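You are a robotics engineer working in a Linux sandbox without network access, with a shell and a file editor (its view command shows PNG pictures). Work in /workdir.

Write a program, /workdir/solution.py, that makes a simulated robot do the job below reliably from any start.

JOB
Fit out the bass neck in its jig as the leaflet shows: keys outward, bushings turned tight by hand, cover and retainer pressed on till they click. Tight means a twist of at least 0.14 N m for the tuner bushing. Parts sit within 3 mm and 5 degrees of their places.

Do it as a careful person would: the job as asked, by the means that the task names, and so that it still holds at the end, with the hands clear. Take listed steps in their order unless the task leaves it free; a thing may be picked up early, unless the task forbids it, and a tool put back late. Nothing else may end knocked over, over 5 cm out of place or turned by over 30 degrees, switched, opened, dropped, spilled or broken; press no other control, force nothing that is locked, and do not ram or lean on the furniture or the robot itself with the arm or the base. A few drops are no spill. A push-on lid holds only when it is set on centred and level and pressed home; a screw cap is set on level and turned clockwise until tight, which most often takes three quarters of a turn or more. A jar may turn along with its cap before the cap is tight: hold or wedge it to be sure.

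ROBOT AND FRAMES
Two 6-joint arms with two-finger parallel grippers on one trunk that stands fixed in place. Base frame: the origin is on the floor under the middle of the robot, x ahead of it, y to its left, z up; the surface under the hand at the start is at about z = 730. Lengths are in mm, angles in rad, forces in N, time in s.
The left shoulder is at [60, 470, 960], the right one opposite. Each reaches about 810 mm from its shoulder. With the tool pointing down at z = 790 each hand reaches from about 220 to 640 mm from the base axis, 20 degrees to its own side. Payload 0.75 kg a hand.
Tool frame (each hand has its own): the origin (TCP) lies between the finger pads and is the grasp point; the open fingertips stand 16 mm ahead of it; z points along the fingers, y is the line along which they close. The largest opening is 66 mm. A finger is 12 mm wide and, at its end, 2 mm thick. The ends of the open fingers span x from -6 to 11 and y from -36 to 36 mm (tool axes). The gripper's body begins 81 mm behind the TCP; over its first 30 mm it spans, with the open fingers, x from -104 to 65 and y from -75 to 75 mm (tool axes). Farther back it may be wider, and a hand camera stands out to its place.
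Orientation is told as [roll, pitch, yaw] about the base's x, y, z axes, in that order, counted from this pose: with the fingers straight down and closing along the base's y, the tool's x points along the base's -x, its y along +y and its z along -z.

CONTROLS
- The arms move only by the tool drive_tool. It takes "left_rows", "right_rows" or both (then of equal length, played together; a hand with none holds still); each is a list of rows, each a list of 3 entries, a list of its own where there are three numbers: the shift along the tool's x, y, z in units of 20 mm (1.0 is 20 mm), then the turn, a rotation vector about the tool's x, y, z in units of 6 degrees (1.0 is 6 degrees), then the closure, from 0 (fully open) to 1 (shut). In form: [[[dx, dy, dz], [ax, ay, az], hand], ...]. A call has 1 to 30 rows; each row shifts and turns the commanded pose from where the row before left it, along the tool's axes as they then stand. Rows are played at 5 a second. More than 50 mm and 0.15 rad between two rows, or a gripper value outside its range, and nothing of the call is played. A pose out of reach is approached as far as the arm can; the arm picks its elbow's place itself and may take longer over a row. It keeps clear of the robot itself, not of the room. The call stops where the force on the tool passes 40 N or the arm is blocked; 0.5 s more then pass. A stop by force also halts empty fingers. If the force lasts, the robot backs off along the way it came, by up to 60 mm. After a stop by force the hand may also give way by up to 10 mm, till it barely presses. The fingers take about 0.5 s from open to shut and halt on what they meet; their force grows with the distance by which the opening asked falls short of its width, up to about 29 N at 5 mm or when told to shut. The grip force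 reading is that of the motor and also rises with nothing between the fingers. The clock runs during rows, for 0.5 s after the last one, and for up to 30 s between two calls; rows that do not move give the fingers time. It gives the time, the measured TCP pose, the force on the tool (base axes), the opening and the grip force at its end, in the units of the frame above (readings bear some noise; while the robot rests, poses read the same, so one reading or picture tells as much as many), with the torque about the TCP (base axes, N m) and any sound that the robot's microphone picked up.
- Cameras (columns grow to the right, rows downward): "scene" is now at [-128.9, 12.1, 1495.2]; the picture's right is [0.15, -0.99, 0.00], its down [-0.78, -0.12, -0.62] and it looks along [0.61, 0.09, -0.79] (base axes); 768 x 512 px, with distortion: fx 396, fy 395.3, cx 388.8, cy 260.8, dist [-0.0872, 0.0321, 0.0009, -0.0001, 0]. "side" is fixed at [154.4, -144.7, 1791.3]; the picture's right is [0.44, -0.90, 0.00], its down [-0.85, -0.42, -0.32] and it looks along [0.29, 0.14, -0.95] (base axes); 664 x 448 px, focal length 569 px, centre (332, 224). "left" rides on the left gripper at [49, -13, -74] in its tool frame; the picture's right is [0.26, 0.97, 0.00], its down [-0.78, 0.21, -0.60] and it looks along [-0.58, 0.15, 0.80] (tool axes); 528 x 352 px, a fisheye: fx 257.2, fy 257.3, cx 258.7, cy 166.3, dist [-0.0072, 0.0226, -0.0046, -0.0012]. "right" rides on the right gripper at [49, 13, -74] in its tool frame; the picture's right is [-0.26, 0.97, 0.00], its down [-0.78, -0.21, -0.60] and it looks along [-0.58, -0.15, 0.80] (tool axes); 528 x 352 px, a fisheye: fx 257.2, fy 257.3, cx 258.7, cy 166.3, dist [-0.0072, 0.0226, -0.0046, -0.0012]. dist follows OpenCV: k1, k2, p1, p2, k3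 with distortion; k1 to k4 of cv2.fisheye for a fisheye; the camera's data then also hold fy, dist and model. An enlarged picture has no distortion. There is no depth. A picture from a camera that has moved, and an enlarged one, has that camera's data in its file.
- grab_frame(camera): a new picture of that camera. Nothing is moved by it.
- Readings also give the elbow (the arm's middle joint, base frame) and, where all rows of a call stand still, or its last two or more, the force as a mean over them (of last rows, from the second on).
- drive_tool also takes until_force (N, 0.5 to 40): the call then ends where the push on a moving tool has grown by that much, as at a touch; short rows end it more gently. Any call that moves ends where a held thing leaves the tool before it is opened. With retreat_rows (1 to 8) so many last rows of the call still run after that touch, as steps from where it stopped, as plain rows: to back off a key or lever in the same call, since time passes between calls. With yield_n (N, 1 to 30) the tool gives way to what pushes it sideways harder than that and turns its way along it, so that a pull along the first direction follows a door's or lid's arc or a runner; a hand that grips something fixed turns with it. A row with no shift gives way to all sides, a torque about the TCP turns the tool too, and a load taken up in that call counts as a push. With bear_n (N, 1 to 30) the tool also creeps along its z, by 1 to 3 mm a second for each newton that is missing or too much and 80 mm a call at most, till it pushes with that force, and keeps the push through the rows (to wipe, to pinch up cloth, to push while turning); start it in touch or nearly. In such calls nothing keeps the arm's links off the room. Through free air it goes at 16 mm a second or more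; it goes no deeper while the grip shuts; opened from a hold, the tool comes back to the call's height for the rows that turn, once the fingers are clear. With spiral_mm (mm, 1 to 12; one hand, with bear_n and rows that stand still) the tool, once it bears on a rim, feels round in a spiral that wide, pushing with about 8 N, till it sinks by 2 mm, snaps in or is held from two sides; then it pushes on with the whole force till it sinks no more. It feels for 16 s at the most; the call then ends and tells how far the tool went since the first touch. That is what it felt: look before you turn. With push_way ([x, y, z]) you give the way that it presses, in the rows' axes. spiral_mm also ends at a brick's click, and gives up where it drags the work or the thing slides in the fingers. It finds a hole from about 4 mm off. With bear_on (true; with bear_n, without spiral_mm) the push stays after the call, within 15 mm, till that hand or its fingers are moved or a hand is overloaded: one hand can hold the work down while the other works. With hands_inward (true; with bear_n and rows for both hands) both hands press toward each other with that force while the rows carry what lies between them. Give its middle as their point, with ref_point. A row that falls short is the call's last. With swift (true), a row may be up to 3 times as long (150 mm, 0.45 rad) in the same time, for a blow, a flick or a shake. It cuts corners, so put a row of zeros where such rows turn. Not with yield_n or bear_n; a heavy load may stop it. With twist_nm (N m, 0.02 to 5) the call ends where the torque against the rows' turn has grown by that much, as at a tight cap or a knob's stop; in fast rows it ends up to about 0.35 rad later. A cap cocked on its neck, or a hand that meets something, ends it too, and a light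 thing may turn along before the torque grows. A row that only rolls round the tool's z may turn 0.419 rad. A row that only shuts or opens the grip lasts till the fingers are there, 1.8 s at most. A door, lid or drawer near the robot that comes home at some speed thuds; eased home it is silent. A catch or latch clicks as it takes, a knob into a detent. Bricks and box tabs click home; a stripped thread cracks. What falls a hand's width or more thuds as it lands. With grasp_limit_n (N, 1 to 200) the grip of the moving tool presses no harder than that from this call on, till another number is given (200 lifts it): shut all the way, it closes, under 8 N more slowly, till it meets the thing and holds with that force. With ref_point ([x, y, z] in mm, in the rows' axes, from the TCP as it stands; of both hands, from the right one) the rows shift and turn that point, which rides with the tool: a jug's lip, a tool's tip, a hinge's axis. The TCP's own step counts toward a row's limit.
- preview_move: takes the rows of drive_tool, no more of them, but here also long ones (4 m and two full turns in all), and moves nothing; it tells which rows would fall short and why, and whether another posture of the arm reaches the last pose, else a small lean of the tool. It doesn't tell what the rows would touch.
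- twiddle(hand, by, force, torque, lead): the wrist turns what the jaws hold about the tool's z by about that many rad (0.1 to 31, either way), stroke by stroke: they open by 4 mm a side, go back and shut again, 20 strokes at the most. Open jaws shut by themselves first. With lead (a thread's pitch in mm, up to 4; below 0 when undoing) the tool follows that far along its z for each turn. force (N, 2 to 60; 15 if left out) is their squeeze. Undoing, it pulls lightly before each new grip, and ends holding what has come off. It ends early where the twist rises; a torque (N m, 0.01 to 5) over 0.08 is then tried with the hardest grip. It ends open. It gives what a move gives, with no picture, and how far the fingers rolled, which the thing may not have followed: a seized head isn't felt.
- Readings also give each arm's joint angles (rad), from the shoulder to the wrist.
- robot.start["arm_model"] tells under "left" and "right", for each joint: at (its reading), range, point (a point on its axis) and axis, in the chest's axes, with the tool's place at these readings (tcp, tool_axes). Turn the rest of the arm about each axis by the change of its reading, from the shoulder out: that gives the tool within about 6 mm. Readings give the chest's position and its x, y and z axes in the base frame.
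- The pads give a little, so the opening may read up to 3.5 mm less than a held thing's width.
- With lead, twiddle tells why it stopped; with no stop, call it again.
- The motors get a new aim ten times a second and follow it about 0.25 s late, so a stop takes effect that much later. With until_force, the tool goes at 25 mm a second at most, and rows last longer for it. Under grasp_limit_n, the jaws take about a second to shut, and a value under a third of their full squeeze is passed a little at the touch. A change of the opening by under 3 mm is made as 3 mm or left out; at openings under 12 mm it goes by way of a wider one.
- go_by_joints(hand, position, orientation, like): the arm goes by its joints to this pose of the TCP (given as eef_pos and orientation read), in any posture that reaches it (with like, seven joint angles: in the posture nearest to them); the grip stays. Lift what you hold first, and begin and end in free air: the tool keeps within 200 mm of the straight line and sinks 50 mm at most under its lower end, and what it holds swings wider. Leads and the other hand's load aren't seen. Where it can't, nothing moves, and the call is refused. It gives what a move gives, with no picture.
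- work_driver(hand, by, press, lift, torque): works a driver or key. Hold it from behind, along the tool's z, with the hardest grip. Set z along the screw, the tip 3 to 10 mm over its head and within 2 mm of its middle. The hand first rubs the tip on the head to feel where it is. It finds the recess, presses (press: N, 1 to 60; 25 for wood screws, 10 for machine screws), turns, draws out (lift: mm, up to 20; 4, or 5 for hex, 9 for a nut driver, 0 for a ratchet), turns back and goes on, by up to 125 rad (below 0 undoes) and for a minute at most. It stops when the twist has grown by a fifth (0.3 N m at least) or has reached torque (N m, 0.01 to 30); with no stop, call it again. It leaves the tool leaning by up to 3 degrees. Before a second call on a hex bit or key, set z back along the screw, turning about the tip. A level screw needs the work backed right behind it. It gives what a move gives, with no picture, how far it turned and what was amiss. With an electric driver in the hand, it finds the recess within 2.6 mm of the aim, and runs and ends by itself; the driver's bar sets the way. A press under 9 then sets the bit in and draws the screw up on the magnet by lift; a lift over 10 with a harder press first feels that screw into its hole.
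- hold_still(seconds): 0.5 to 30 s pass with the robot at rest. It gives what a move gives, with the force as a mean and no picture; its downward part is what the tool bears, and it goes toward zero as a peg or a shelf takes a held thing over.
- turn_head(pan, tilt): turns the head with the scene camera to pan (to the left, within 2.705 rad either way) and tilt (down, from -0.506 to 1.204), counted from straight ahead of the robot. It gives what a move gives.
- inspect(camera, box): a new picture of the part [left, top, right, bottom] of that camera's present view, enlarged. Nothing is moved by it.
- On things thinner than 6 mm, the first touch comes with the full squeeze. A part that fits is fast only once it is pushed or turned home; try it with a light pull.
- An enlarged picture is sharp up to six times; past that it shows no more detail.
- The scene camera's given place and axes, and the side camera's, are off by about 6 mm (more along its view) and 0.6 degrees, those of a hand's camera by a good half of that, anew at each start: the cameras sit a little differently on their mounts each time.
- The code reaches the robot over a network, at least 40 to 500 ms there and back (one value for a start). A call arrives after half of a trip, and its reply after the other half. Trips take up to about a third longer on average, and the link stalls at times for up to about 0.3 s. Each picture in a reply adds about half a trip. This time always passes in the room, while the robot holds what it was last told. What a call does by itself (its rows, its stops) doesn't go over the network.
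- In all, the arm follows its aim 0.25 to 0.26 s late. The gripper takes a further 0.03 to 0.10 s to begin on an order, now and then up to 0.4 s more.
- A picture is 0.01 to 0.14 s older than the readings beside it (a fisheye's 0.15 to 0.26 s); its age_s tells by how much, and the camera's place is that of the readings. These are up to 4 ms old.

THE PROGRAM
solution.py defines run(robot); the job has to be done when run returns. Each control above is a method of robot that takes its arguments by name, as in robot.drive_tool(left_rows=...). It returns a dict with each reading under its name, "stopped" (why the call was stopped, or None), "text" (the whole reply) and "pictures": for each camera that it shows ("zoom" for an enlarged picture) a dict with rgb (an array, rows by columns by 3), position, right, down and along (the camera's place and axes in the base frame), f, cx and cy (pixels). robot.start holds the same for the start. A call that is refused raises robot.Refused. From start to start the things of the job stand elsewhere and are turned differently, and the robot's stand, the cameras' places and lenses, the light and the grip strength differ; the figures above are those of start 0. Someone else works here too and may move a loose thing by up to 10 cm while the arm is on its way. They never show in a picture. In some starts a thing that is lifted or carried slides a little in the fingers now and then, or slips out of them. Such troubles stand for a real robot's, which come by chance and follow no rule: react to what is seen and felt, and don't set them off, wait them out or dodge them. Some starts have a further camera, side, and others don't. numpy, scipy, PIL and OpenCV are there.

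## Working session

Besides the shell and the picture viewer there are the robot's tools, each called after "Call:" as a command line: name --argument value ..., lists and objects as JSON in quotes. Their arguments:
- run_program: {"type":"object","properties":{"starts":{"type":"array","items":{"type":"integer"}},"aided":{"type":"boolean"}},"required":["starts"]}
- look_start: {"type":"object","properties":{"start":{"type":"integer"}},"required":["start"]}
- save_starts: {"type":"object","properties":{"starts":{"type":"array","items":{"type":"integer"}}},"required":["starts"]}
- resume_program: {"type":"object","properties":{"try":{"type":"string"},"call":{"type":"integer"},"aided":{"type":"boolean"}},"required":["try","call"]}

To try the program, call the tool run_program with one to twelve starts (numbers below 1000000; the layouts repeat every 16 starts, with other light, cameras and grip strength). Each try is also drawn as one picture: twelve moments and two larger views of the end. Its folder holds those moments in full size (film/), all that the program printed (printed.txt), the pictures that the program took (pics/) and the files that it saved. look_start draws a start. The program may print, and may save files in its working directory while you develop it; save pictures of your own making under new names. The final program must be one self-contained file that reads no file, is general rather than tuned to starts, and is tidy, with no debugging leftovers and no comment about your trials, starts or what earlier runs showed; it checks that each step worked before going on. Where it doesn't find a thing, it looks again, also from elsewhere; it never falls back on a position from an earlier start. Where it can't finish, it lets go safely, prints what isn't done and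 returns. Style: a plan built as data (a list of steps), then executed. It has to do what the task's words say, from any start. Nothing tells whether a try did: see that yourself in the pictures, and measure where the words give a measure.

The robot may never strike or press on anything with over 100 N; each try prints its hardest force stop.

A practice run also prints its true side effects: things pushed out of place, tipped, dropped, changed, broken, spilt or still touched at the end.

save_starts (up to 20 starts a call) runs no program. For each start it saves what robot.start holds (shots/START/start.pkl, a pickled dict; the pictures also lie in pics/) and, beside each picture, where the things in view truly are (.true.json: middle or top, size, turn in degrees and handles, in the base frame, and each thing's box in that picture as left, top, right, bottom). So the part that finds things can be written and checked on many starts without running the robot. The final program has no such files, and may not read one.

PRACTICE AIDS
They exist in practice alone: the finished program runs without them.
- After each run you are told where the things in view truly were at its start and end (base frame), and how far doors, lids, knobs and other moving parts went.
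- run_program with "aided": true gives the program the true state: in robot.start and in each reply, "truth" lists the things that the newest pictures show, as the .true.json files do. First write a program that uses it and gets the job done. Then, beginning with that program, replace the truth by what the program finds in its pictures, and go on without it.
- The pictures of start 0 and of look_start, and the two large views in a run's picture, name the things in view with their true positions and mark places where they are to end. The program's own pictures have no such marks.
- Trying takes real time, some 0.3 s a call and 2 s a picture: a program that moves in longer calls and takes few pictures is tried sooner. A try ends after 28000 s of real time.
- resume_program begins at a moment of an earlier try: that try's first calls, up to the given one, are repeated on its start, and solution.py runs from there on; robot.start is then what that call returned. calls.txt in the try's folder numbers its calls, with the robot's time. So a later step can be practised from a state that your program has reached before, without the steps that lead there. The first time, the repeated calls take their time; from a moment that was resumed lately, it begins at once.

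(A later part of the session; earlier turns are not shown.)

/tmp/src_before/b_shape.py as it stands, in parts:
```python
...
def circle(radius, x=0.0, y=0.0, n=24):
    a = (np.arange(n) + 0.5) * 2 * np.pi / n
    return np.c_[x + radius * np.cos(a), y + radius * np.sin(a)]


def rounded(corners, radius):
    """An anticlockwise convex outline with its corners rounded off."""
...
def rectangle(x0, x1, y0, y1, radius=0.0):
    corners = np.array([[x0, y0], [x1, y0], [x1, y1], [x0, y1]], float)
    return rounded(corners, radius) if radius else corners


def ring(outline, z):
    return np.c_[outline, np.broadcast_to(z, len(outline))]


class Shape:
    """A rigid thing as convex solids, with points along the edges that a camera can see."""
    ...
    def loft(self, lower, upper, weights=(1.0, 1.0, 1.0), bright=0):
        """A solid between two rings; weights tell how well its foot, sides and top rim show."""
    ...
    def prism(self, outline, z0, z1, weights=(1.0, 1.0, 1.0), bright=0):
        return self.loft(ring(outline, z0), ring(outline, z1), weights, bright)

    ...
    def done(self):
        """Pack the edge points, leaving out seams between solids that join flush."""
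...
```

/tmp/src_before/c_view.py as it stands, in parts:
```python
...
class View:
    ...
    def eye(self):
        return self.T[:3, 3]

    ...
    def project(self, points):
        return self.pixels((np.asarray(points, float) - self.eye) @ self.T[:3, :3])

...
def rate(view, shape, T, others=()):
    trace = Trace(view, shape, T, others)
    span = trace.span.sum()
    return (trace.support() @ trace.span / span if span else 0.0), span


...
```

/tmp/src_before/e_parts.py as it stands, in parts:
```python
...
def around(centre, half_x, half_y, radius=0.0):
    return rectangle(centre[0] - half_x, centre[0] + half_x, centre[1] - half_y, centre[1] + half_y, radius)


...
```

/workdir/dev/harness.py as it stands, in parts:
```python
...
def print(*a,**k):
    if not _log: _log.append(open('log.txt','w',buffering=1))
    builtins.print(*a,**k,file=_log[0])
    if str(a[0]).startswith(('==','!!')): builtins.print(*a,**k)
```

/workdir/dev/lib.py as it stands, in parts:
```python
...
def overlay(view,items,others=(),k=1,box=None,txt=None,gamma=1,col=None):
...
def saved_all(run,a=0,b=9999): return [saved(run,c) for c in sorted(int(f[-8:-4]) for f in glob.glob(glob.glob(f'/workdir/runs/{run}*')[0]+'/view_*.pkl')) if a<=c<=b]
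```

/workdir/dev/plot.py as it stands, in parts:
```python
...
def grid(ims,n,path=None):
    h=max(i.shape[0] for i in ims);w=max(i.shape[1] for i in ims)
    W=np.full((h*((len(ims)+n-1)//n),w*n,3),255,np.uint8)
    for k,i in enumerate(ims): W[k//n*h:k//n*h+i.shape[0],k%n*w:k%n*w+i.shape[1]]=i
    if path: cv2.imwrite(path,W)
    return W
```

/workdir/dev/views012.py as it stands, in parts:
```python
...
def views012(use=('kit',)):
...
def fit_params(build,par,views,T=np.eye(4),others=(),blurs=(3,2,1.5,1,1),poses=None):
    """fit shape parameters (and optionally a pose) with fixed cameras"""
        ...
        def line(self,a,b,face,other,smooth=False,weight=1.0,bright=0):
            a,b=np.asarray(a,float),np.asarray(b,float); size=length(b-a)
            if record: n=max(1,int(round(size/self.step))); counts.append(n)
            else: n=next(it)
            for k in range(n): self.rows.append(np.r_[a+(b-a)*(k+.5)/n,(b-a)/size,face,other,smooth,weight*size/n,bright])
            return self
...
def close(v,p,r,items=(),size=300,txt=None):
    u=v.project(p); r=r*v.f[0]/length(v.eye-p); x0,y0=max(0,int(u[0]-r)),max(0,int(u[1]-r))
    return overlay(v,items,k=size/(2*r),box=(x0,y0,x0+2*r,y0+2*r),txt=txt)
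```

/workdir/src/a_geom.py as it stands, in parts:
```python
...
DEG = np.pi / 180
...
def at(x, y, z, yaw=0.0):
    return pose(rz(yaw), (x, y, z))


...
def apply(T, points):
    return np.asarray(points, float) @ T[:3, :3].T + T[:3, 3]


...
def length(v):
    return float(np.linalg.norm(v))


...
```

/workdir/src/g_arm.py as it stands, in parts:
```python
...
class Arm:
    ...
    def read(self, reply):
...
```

View /tmp/a.png

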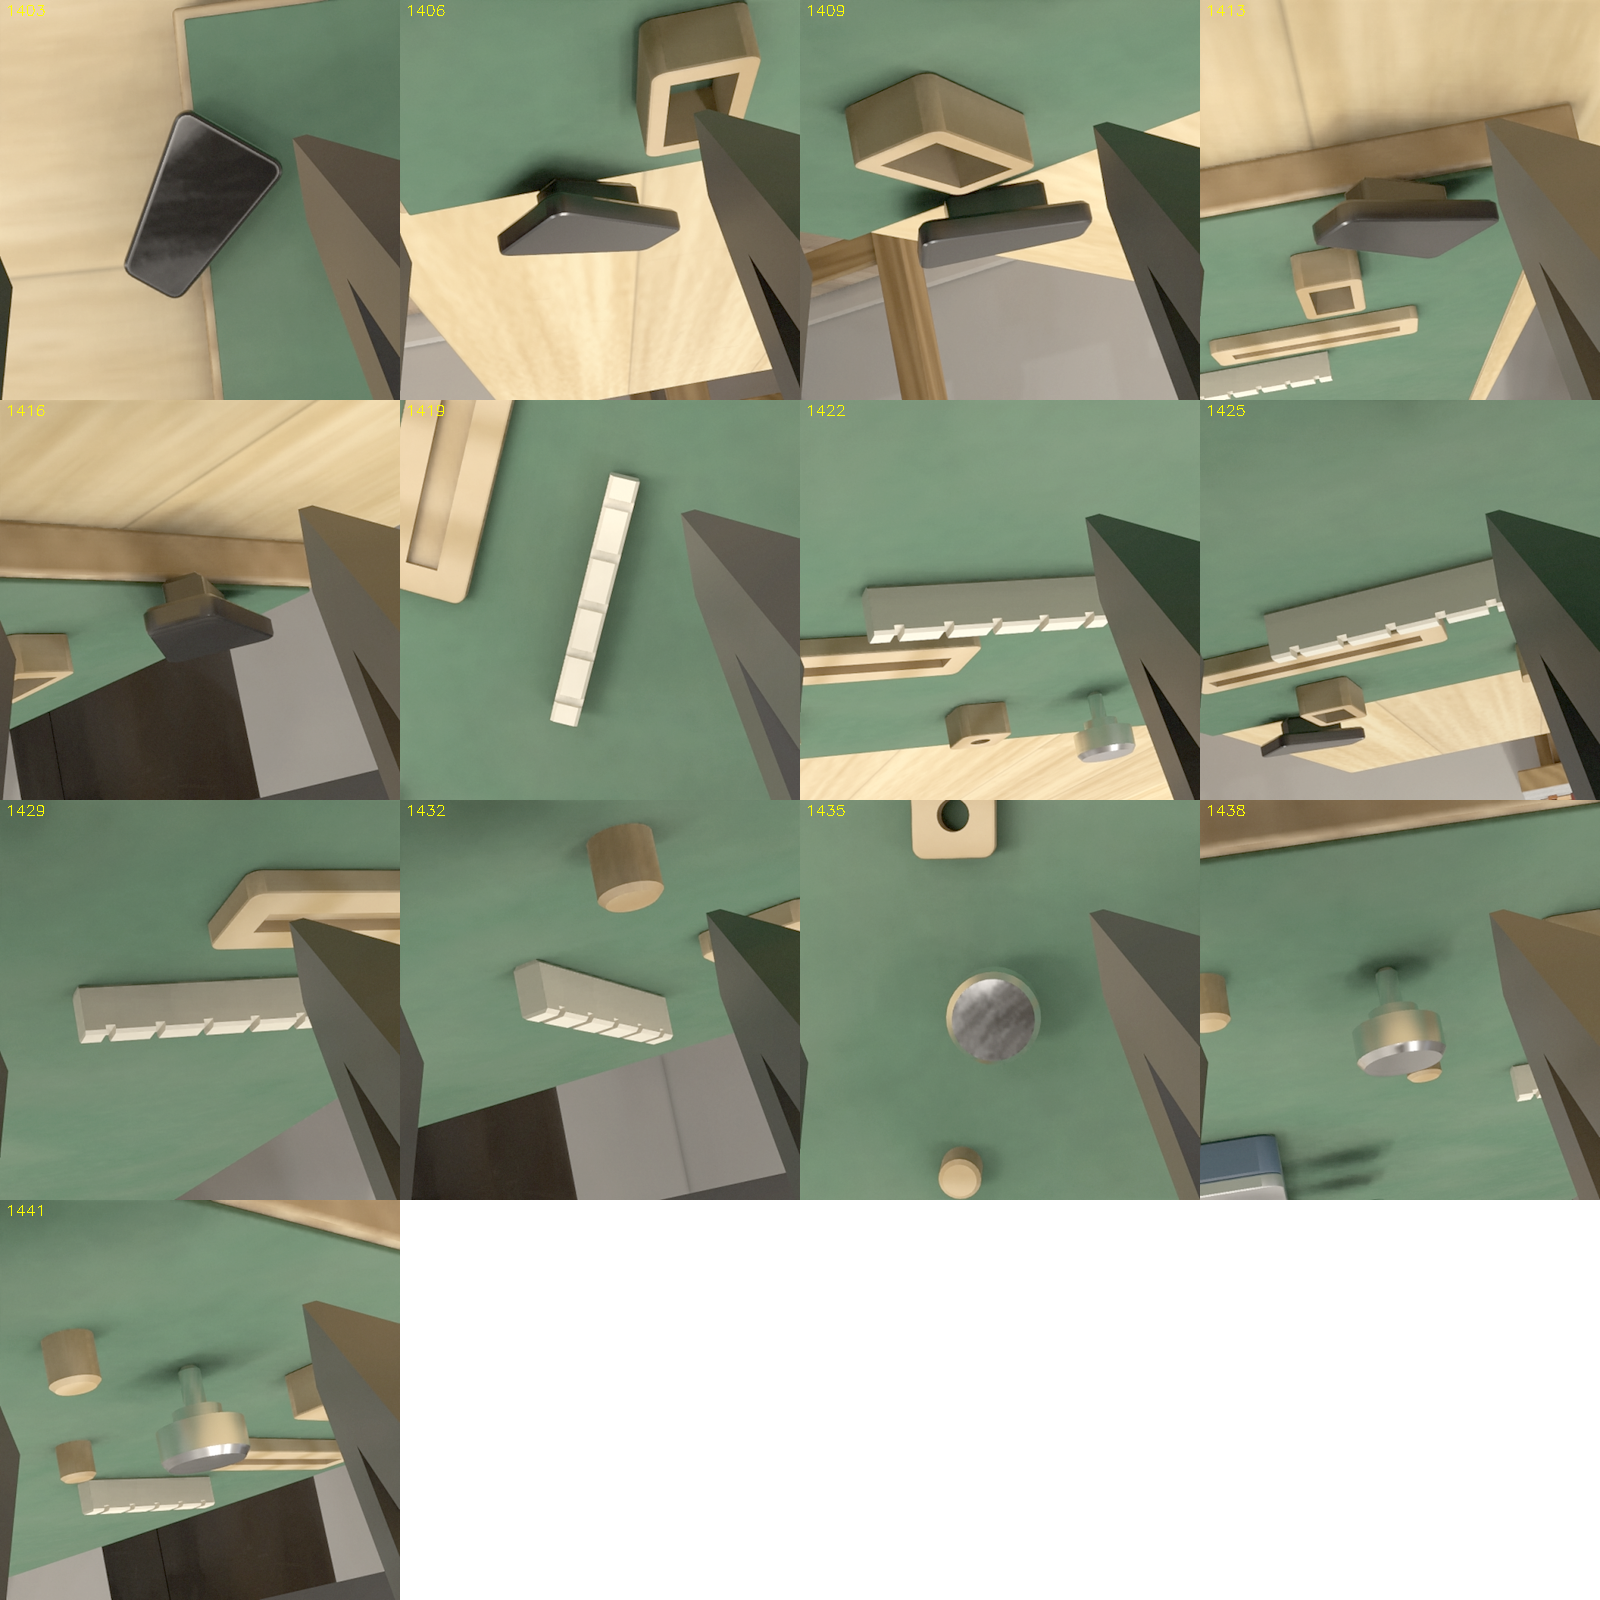

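```bash
cd /workdir; cat > /tmp/t.py <<'EOF'
exec(open('/workdir/dev/views012.py').read())
V={v.call:v for v in saved_all('043') if not v.things}
def moved(S,x,y,a):
    T=at(x,y,0,a/20); 
    R=np.array(S.rows); R[:,:3]=apply(T,R[:,:3])
    for k in (3,6,9): R[:,k:k+3]=R[:,k:k+3]@T[:3,:3].T
    S.rows=list(R); S.solids=[(n@T[:3,:3].T,o+n@T[:3,:3].T@T[:3,3],apply(T,c)) for n,o,c in S.solids]; return S.done()
def cover(x,y,a,tw,tl,ty,th,top,w0,w1,L):
    o=lambda g: rounded([[-w0-g,-L-g],[w0+g,-L-g],[w1+g,L+g],[-w1-g,L+g]],2.5+g)
    s=Shape(1.).prism(around((0,ty),tw,tl),0,th,(.5,.5,0)).prism(o(0),th,top-.6,(1,0,.3)).loft(ring(o(0),top-.6),ring(o(-.6),top),(0,0,.7))
    return moved(s,x,y,a)
def nut(x,y,a,L,w,h,c0,c1,ch,pitch):
    s=Shape(1.).prism(around((0,0),L,w),0,h-ch,(.5,.5,.7)).loft(ring(around((0,0),L,w),h-ch),ring(rectangle(-L,L,-w+c0,w-c1),h),(0,.5,.7))
    for k,side in itertools.product(np.arange(-2,3),(1,-1)): s.line((k*pitch+.7*side,-1.5,h),(k*pitch+.7*side,1.5,h),Z,Z)
    return moved(s,x,y,a)
def ret(x,y,rp,hp,rc,hc,r,h,top,rt):
    s=Shape(1.).prism(circle(rp,n=12),0,hp,(.5,1,0)).prism(circle(rc),hp,hc,(1,1,0)).prism(circle(r),hc,h,(1,1,.5)).loft(ring(circle(r),h),ring(circle(rt),top),(0,0,1))
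    return moved(s,x,y,0)
ims=[]
for build,par,calls,p,r in ((cover,dict(x=-30.7,y=-489.5,a=55*DEG*20,tw=3.2,tl=8.5,ty=0,th=6.9,top=10,w0=6.1,w1=11,L=15.7),(1403,1406,1409,1413,1416),(-31,-489,5),22),
   (nut,dict(x=13.7,y=-360.3,a=2*DEG*20,L=22.6,w=2.5,h=9,c0=1,c1=1,ch=1,pitch=9.2),(1419,1422,1425,1429,1432),(14,-360,5),26),
   (ret,dict(x=75.3,y=-441,rp=2,hp=9,rc=4,hc=11.5,r=8,h=17.5,top=18.5,rt=7),(1435,1438,1441,1422),(75,-441,9),14)):
    par,S=fit_params(build,par,[V[c] for c in calls],blurs=(8,6,4,3,2,1.5,1.5))
    ims+=[cv2.resize(close(V[c],np.array(p,float),r,[(S,np.eye(4))],320,'%.2f'%rate(V[c],S,np.eye(4))[0]),(320,320)) for c in (calls+calls)[:5]]
grid(ims,5,'/tmp/a.png')
D=pickle.load(open('/workdir/runs/043_start5/data.pkl','rb'))
D=[(T,t) for T,t in D if T[0,3]>185 and ('every' in t or 'body' in t)]
Ts=np.array([T for T,t in D]); bad=np.array(['body' in t for T,t in D]); print(len(D),bad.sum())
from scipy.optimize import differential_evolution as de
def margin(x):
    P=np.array([[0,0,-200.],[x[0],0,-x[1]]]); W=np.einsum('nij,kj->nki',Ts[:,:3,:3],P)+Ts[:,None,:3,3]; r=np.hypot(W[...,0]-60,W[...,1]+470)
    return np.min([r[:,0]-x[2],r[:,1]-x[3],W[:,1,0]-x[4],W[:,0,0]-x[5]],0)
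r=de(lambda x:((margin(x)>0)&bad).sum()*3+((margin(x)<0)&~bad).sum(),[(-50,50),(0,200),(50,250),(50,250),(0,250),(0,250)],seed=0,popsize=30); m=margin(r.x); print(r.x,r.fun,np.sort(m[bad])[-8:],np.sort(m[~bad])[:20])
EOF
python /tmp/t.py
```

```text
x=-31.08±0.03 y=-489.76±0.02 a=19.08±0.04 tw=2.82±0.06 tl=8.97±0.06 ty=0.45±0.07 th=6.76±0.02 top=10.36±0.02 w0=5.85±0.04 w1=10.81±0.04 L=15.38±0.03
x=13.12±0.02 y=-360.45±0.02 a=0.65±0.02 L=22.50±0.03 w=2.54±0.02 h=9.12±0.01 c0=-0.12±0.04 c1=0.05±0.04 ch=0.09±0.02 pitch=9.00±0.02
x=75.27±0.02 y=-441.19±0.03 rp=2.00±0.04 hp=10.99±0.14 rc=6.97±0.40 hc=11.32±0.04 r=7.99±0.02 h=16.93±0.05 top=18.39±0.03 rt=7.03±0.03
428 126
[-13.39  74.14 112.96 151.48 240.81 157.8 ] 98.0 [-1.28 -0.58 -0.38 -0.04  4.44  5.69  6.79 14.59] [-89.91 -83.19 -73.02 -72.17 -68.03 -55.2  -55.01 -53.75 -47.02 -46.82 -46.5  -46.37 -45.2  -37.37 -36.87 -36.59 -36.5  -36.19 -35.67 -35.51]
```

View /tmp/a.png

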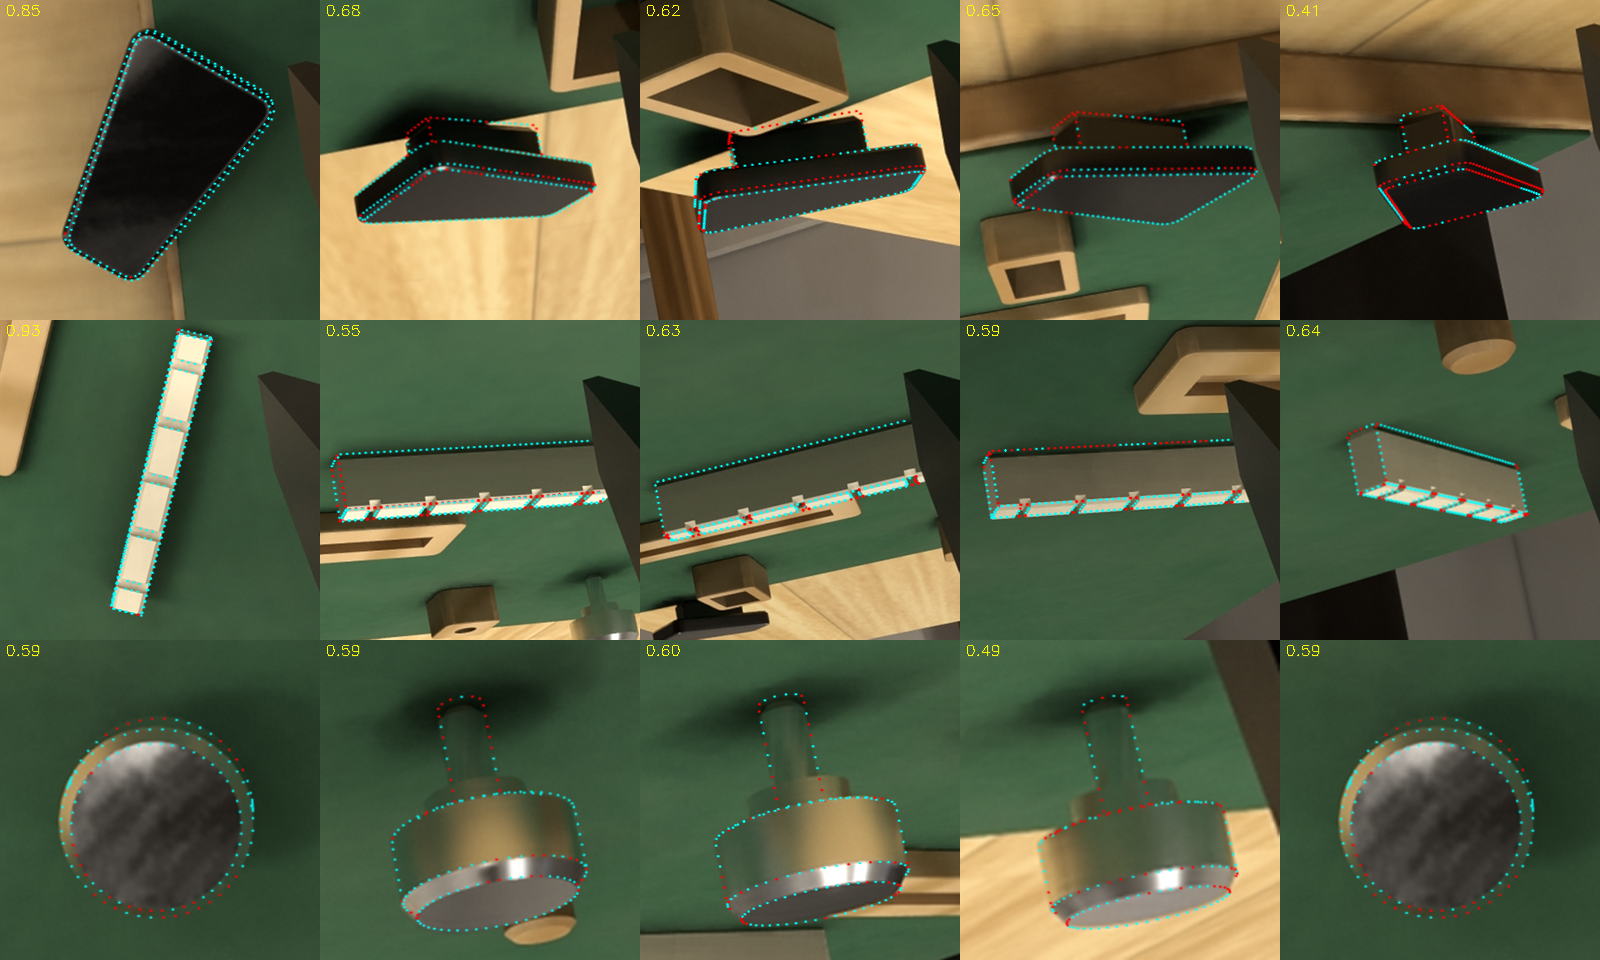

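```bash
cd /workdir; cat > /tmp/t2.py <<'EOF'
src=open('/tmp/t.py').read(); exec(src[:src.index('ims=[]')])
ims=[]
S=cover(-31.08,-489.76,19.08,3,9,0,6.6,10.3,5.85,10.8,15.4)
for c in (1406,1409,1413,1416):
    v=V[c]; u=v.project(np.array([-31,-489.7,4.])); r=13*v.f[0]/length(v.eye-(-31,-489,4)); ims.append(cv2.resize(overlay(v,[(S,np.eye(4))],k=200/r,box=(u[0]-r,u[1]-r,u[0]+r,u[1]+r),gamma=.4),(400,400)))
S=ret(75.27,-441.19,2,9,4,11.4,8,17,18.4,7)
for c in (1438,1441,1422):
    v=V[c]; p=np.array([75,-441,8.]); u=v.project(p); r=11*v.f[0]/length(v.eye-p); ims.append(cv2.resize(overlay(v,[(S,np.eye(4))],k=200/r,box=(u[0]-r,u[1]-r,u[0]+r,u[1]+r),gamma=.6),(400,400)))
grid(ims,4,'/tmp/a.png')
D=pickle.load(open('/workdir/runs/043_start5/data.pkl','rb'))
D=[(T,t) for T,t in D if ('every' in t or 'body' in t)]
Ts=np.array([T for T,t in D]); bad=np.array(['body' in t for T,t in D]); print(len(D),bad.sum())
from scipy.optimize import differential_evolution as de
def margin(x):
    P=np.array([[0,0,-200.],[x[0],x[1],-x[2]],[x[0],-x[1],-x[2]],[x[3],0,-x[4]],[0,0,0]]); W=np.einsum('nij,kj->nki',Ts[:,:3,:3],P)+Ts[:,None,:3,3]; r=np.hypot(W[...,0]-60,W[...,1]+470)
    box=np.maximum(W[...,0]-x[5],W[...,2]-x[6])
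    return np.min([r[:,0]-x[7],r[:,1:3].min(1)-x[8],r[:,3]-x[9],box[:,1:].min(1)],0)
r=de(lambda x:(1/(1+np.exp(np.clip(-margin(x)/2*np.where(bad,1,-1),-30,30)))).sum(),[(-80,60),(0,80),(50,150),(-100,100),(50,200),(100,300),(740,1000),(50,200),(30,200),(30,200)],seed=0,popsize=20,maxiter=300); m=margin(r.x); print(r.x,r.fun,np.sort(m[bad])[-12:],np.sort(m[~bad])[:12])
for k in np.argsort(-m*bad)[:8]: print(round(m[k]),Ts[k,:3,3],Ts[k,:3,2],Ts[k,:3,0],D[k][1][75:120])
EOF
python /tmp/t2.py
```

```text
669 350
[-33.98  48.4   75.07  25.31  69.69 205.71 858.39  92.14 114.55 133.27] 50.02434884031642 [ 2.04  2.48  2.74  4.02  5.12  7.36  8.45 10.17 11.98 12.97 25.32 36.35] [-41.5  -23.   -17.95 -17.73 -14.12 -10.52  -9.46  -9.12  -8.94  -8.74  -8.42  -8.29]
36 [ 141.39 -190.56  894.75] [ 0.4   0.52 -0.76] [0.8  0.21 0.56] ody; short by 131.0 mm and 0.681 rad; another
25 [ 120.17 -339.83  883.72] [-0.73 -0.22 -0.65] [-0.6   0.67  0.44] ody; short by 110.0 mm and 0.262 rad; another
13 [ 220.92 -398.85  792.75] [-0.12 -0.09 -0.99] [-0.41  0.91 -0.03] ody; short by 25.0 mm and 0.07 rad; no clear 
12 [ 108.44 -365.69  874.42] [-0.68 -0.35 -0.65] [-0.55 -0.34  0.76] ody; short by 128.0 mm and 0.401 rad; no clea
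10 [ 157.87 -534.32  873.19] [-0.58 -0.06 -0.81] [-0.63 -0.59  0.5 ] ody; short by 28.0 mm and 0.157 rad; no clear
8 [ 221.99 -426.48  801.84] [ 0.    0.07 -1.  ] [-1.  0. -0.] ody; short by 10.0 mm and 0.017 rad; no clear
7 [ 115.81 -335.6   865.76] [-0.51 -0.22 -0.83] [-0.16 -0.93  0.34] ody; short by 142.0 mm and 0.628 rad; another
5 [ 210.83 -388.76  848.95] [ 0.05  0.33 -0.94] [ 0.08 -0.94 -0.32] ody; short by 15.0 mm and 0.105 rad; no clear
```

View /tmp/a.png

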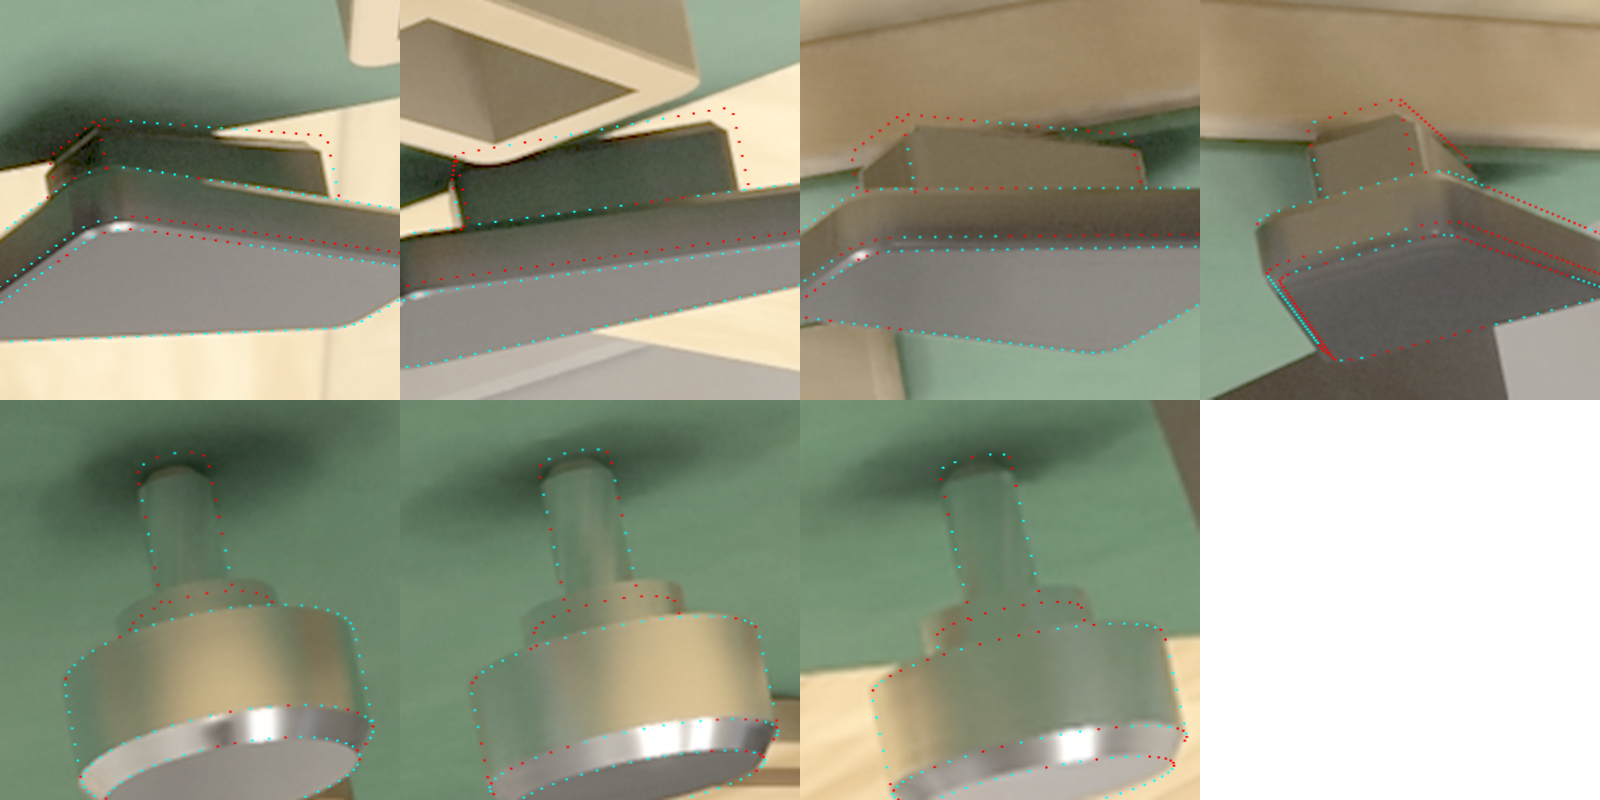

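```bash
cd /workdir && ls && wc -l src/*.py && ls dev runs
```

```text
dev
pics
runs
shots
solution.py
src
start0
  121 src/a_geom.py
  131 src/b_shape.py
  170 src/c_view.py
   63 src/d_kin.py
  142 src/e_parts.py
   52 src/f_belief.py
  201 src/g_arm.py
  230 src/h_cell.py
  201 src/i_plan.py
  302 src/j_survey.py
  172 src/k_hands.py
   87 src/l_spanner.py
  152 src/m_job.py
 2024 total
dev:
D0.pkl
D1.pkl
D10.pkl
D11.pkl
D12.pkl
D13.pkl
D14.pkl
D15.pkl
D2.pkl
D3.pkl
D4.pkl
D5.pkl
D6.pkl
D7.pkl
D8.pkl
D9.pkl
K.pkl
P012.pkl
V012.pkl
base0.py
c16
common.py
e1.py
e10.py
e11.py
e12.py
e13.py
e14.py
e15.py
e16.py
e17.py
e18.py
e2.py
e3.py
e4.py
e5.py
e6.py
e7.py
e8.py
e9.py
harness.py
k12.py
kf012.py
kin0.py
lib.py
m1.py
m2.py
m3.pkl
m3.py
m4.py
m5.py
m6.py
mk
off.py
ortho.py
ov
plot.py
sub.py
tiles.py
views012.py

runs:
002_start1
003_start0
004_start0
004_start1
004_start2
004_start3
004_start4
004_start5
004_start6
004_start7
005_start10
005_start11
005_start12
005_start13
005_start14
005_start15
005_start8
005_start9
006_start0
007_start0
008_start0
009_start0
010_start5
011_start5
012_start10
013_start0
014_start17
014_start34
015_start1
016_start5
017_start5
018_start5
019_start5
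020_start5
021_start5
022_start5
023_start5
024_start5
025_start5
026_start5
027_start5
028_start5
029_start5
030_start5
031_start5
032_start5
033_start5
034_start5
035_start5
036_start5
037_start100
037_start101
037_start102
037_start103
037_start96
037_start97
037_start98
037_start99
038_start104
038_start105
038_start106
038_start107
038_start108
038_start109
038_start110
038_start111
039_start5
040_start5
041_start5
042_start5
043_start5
```

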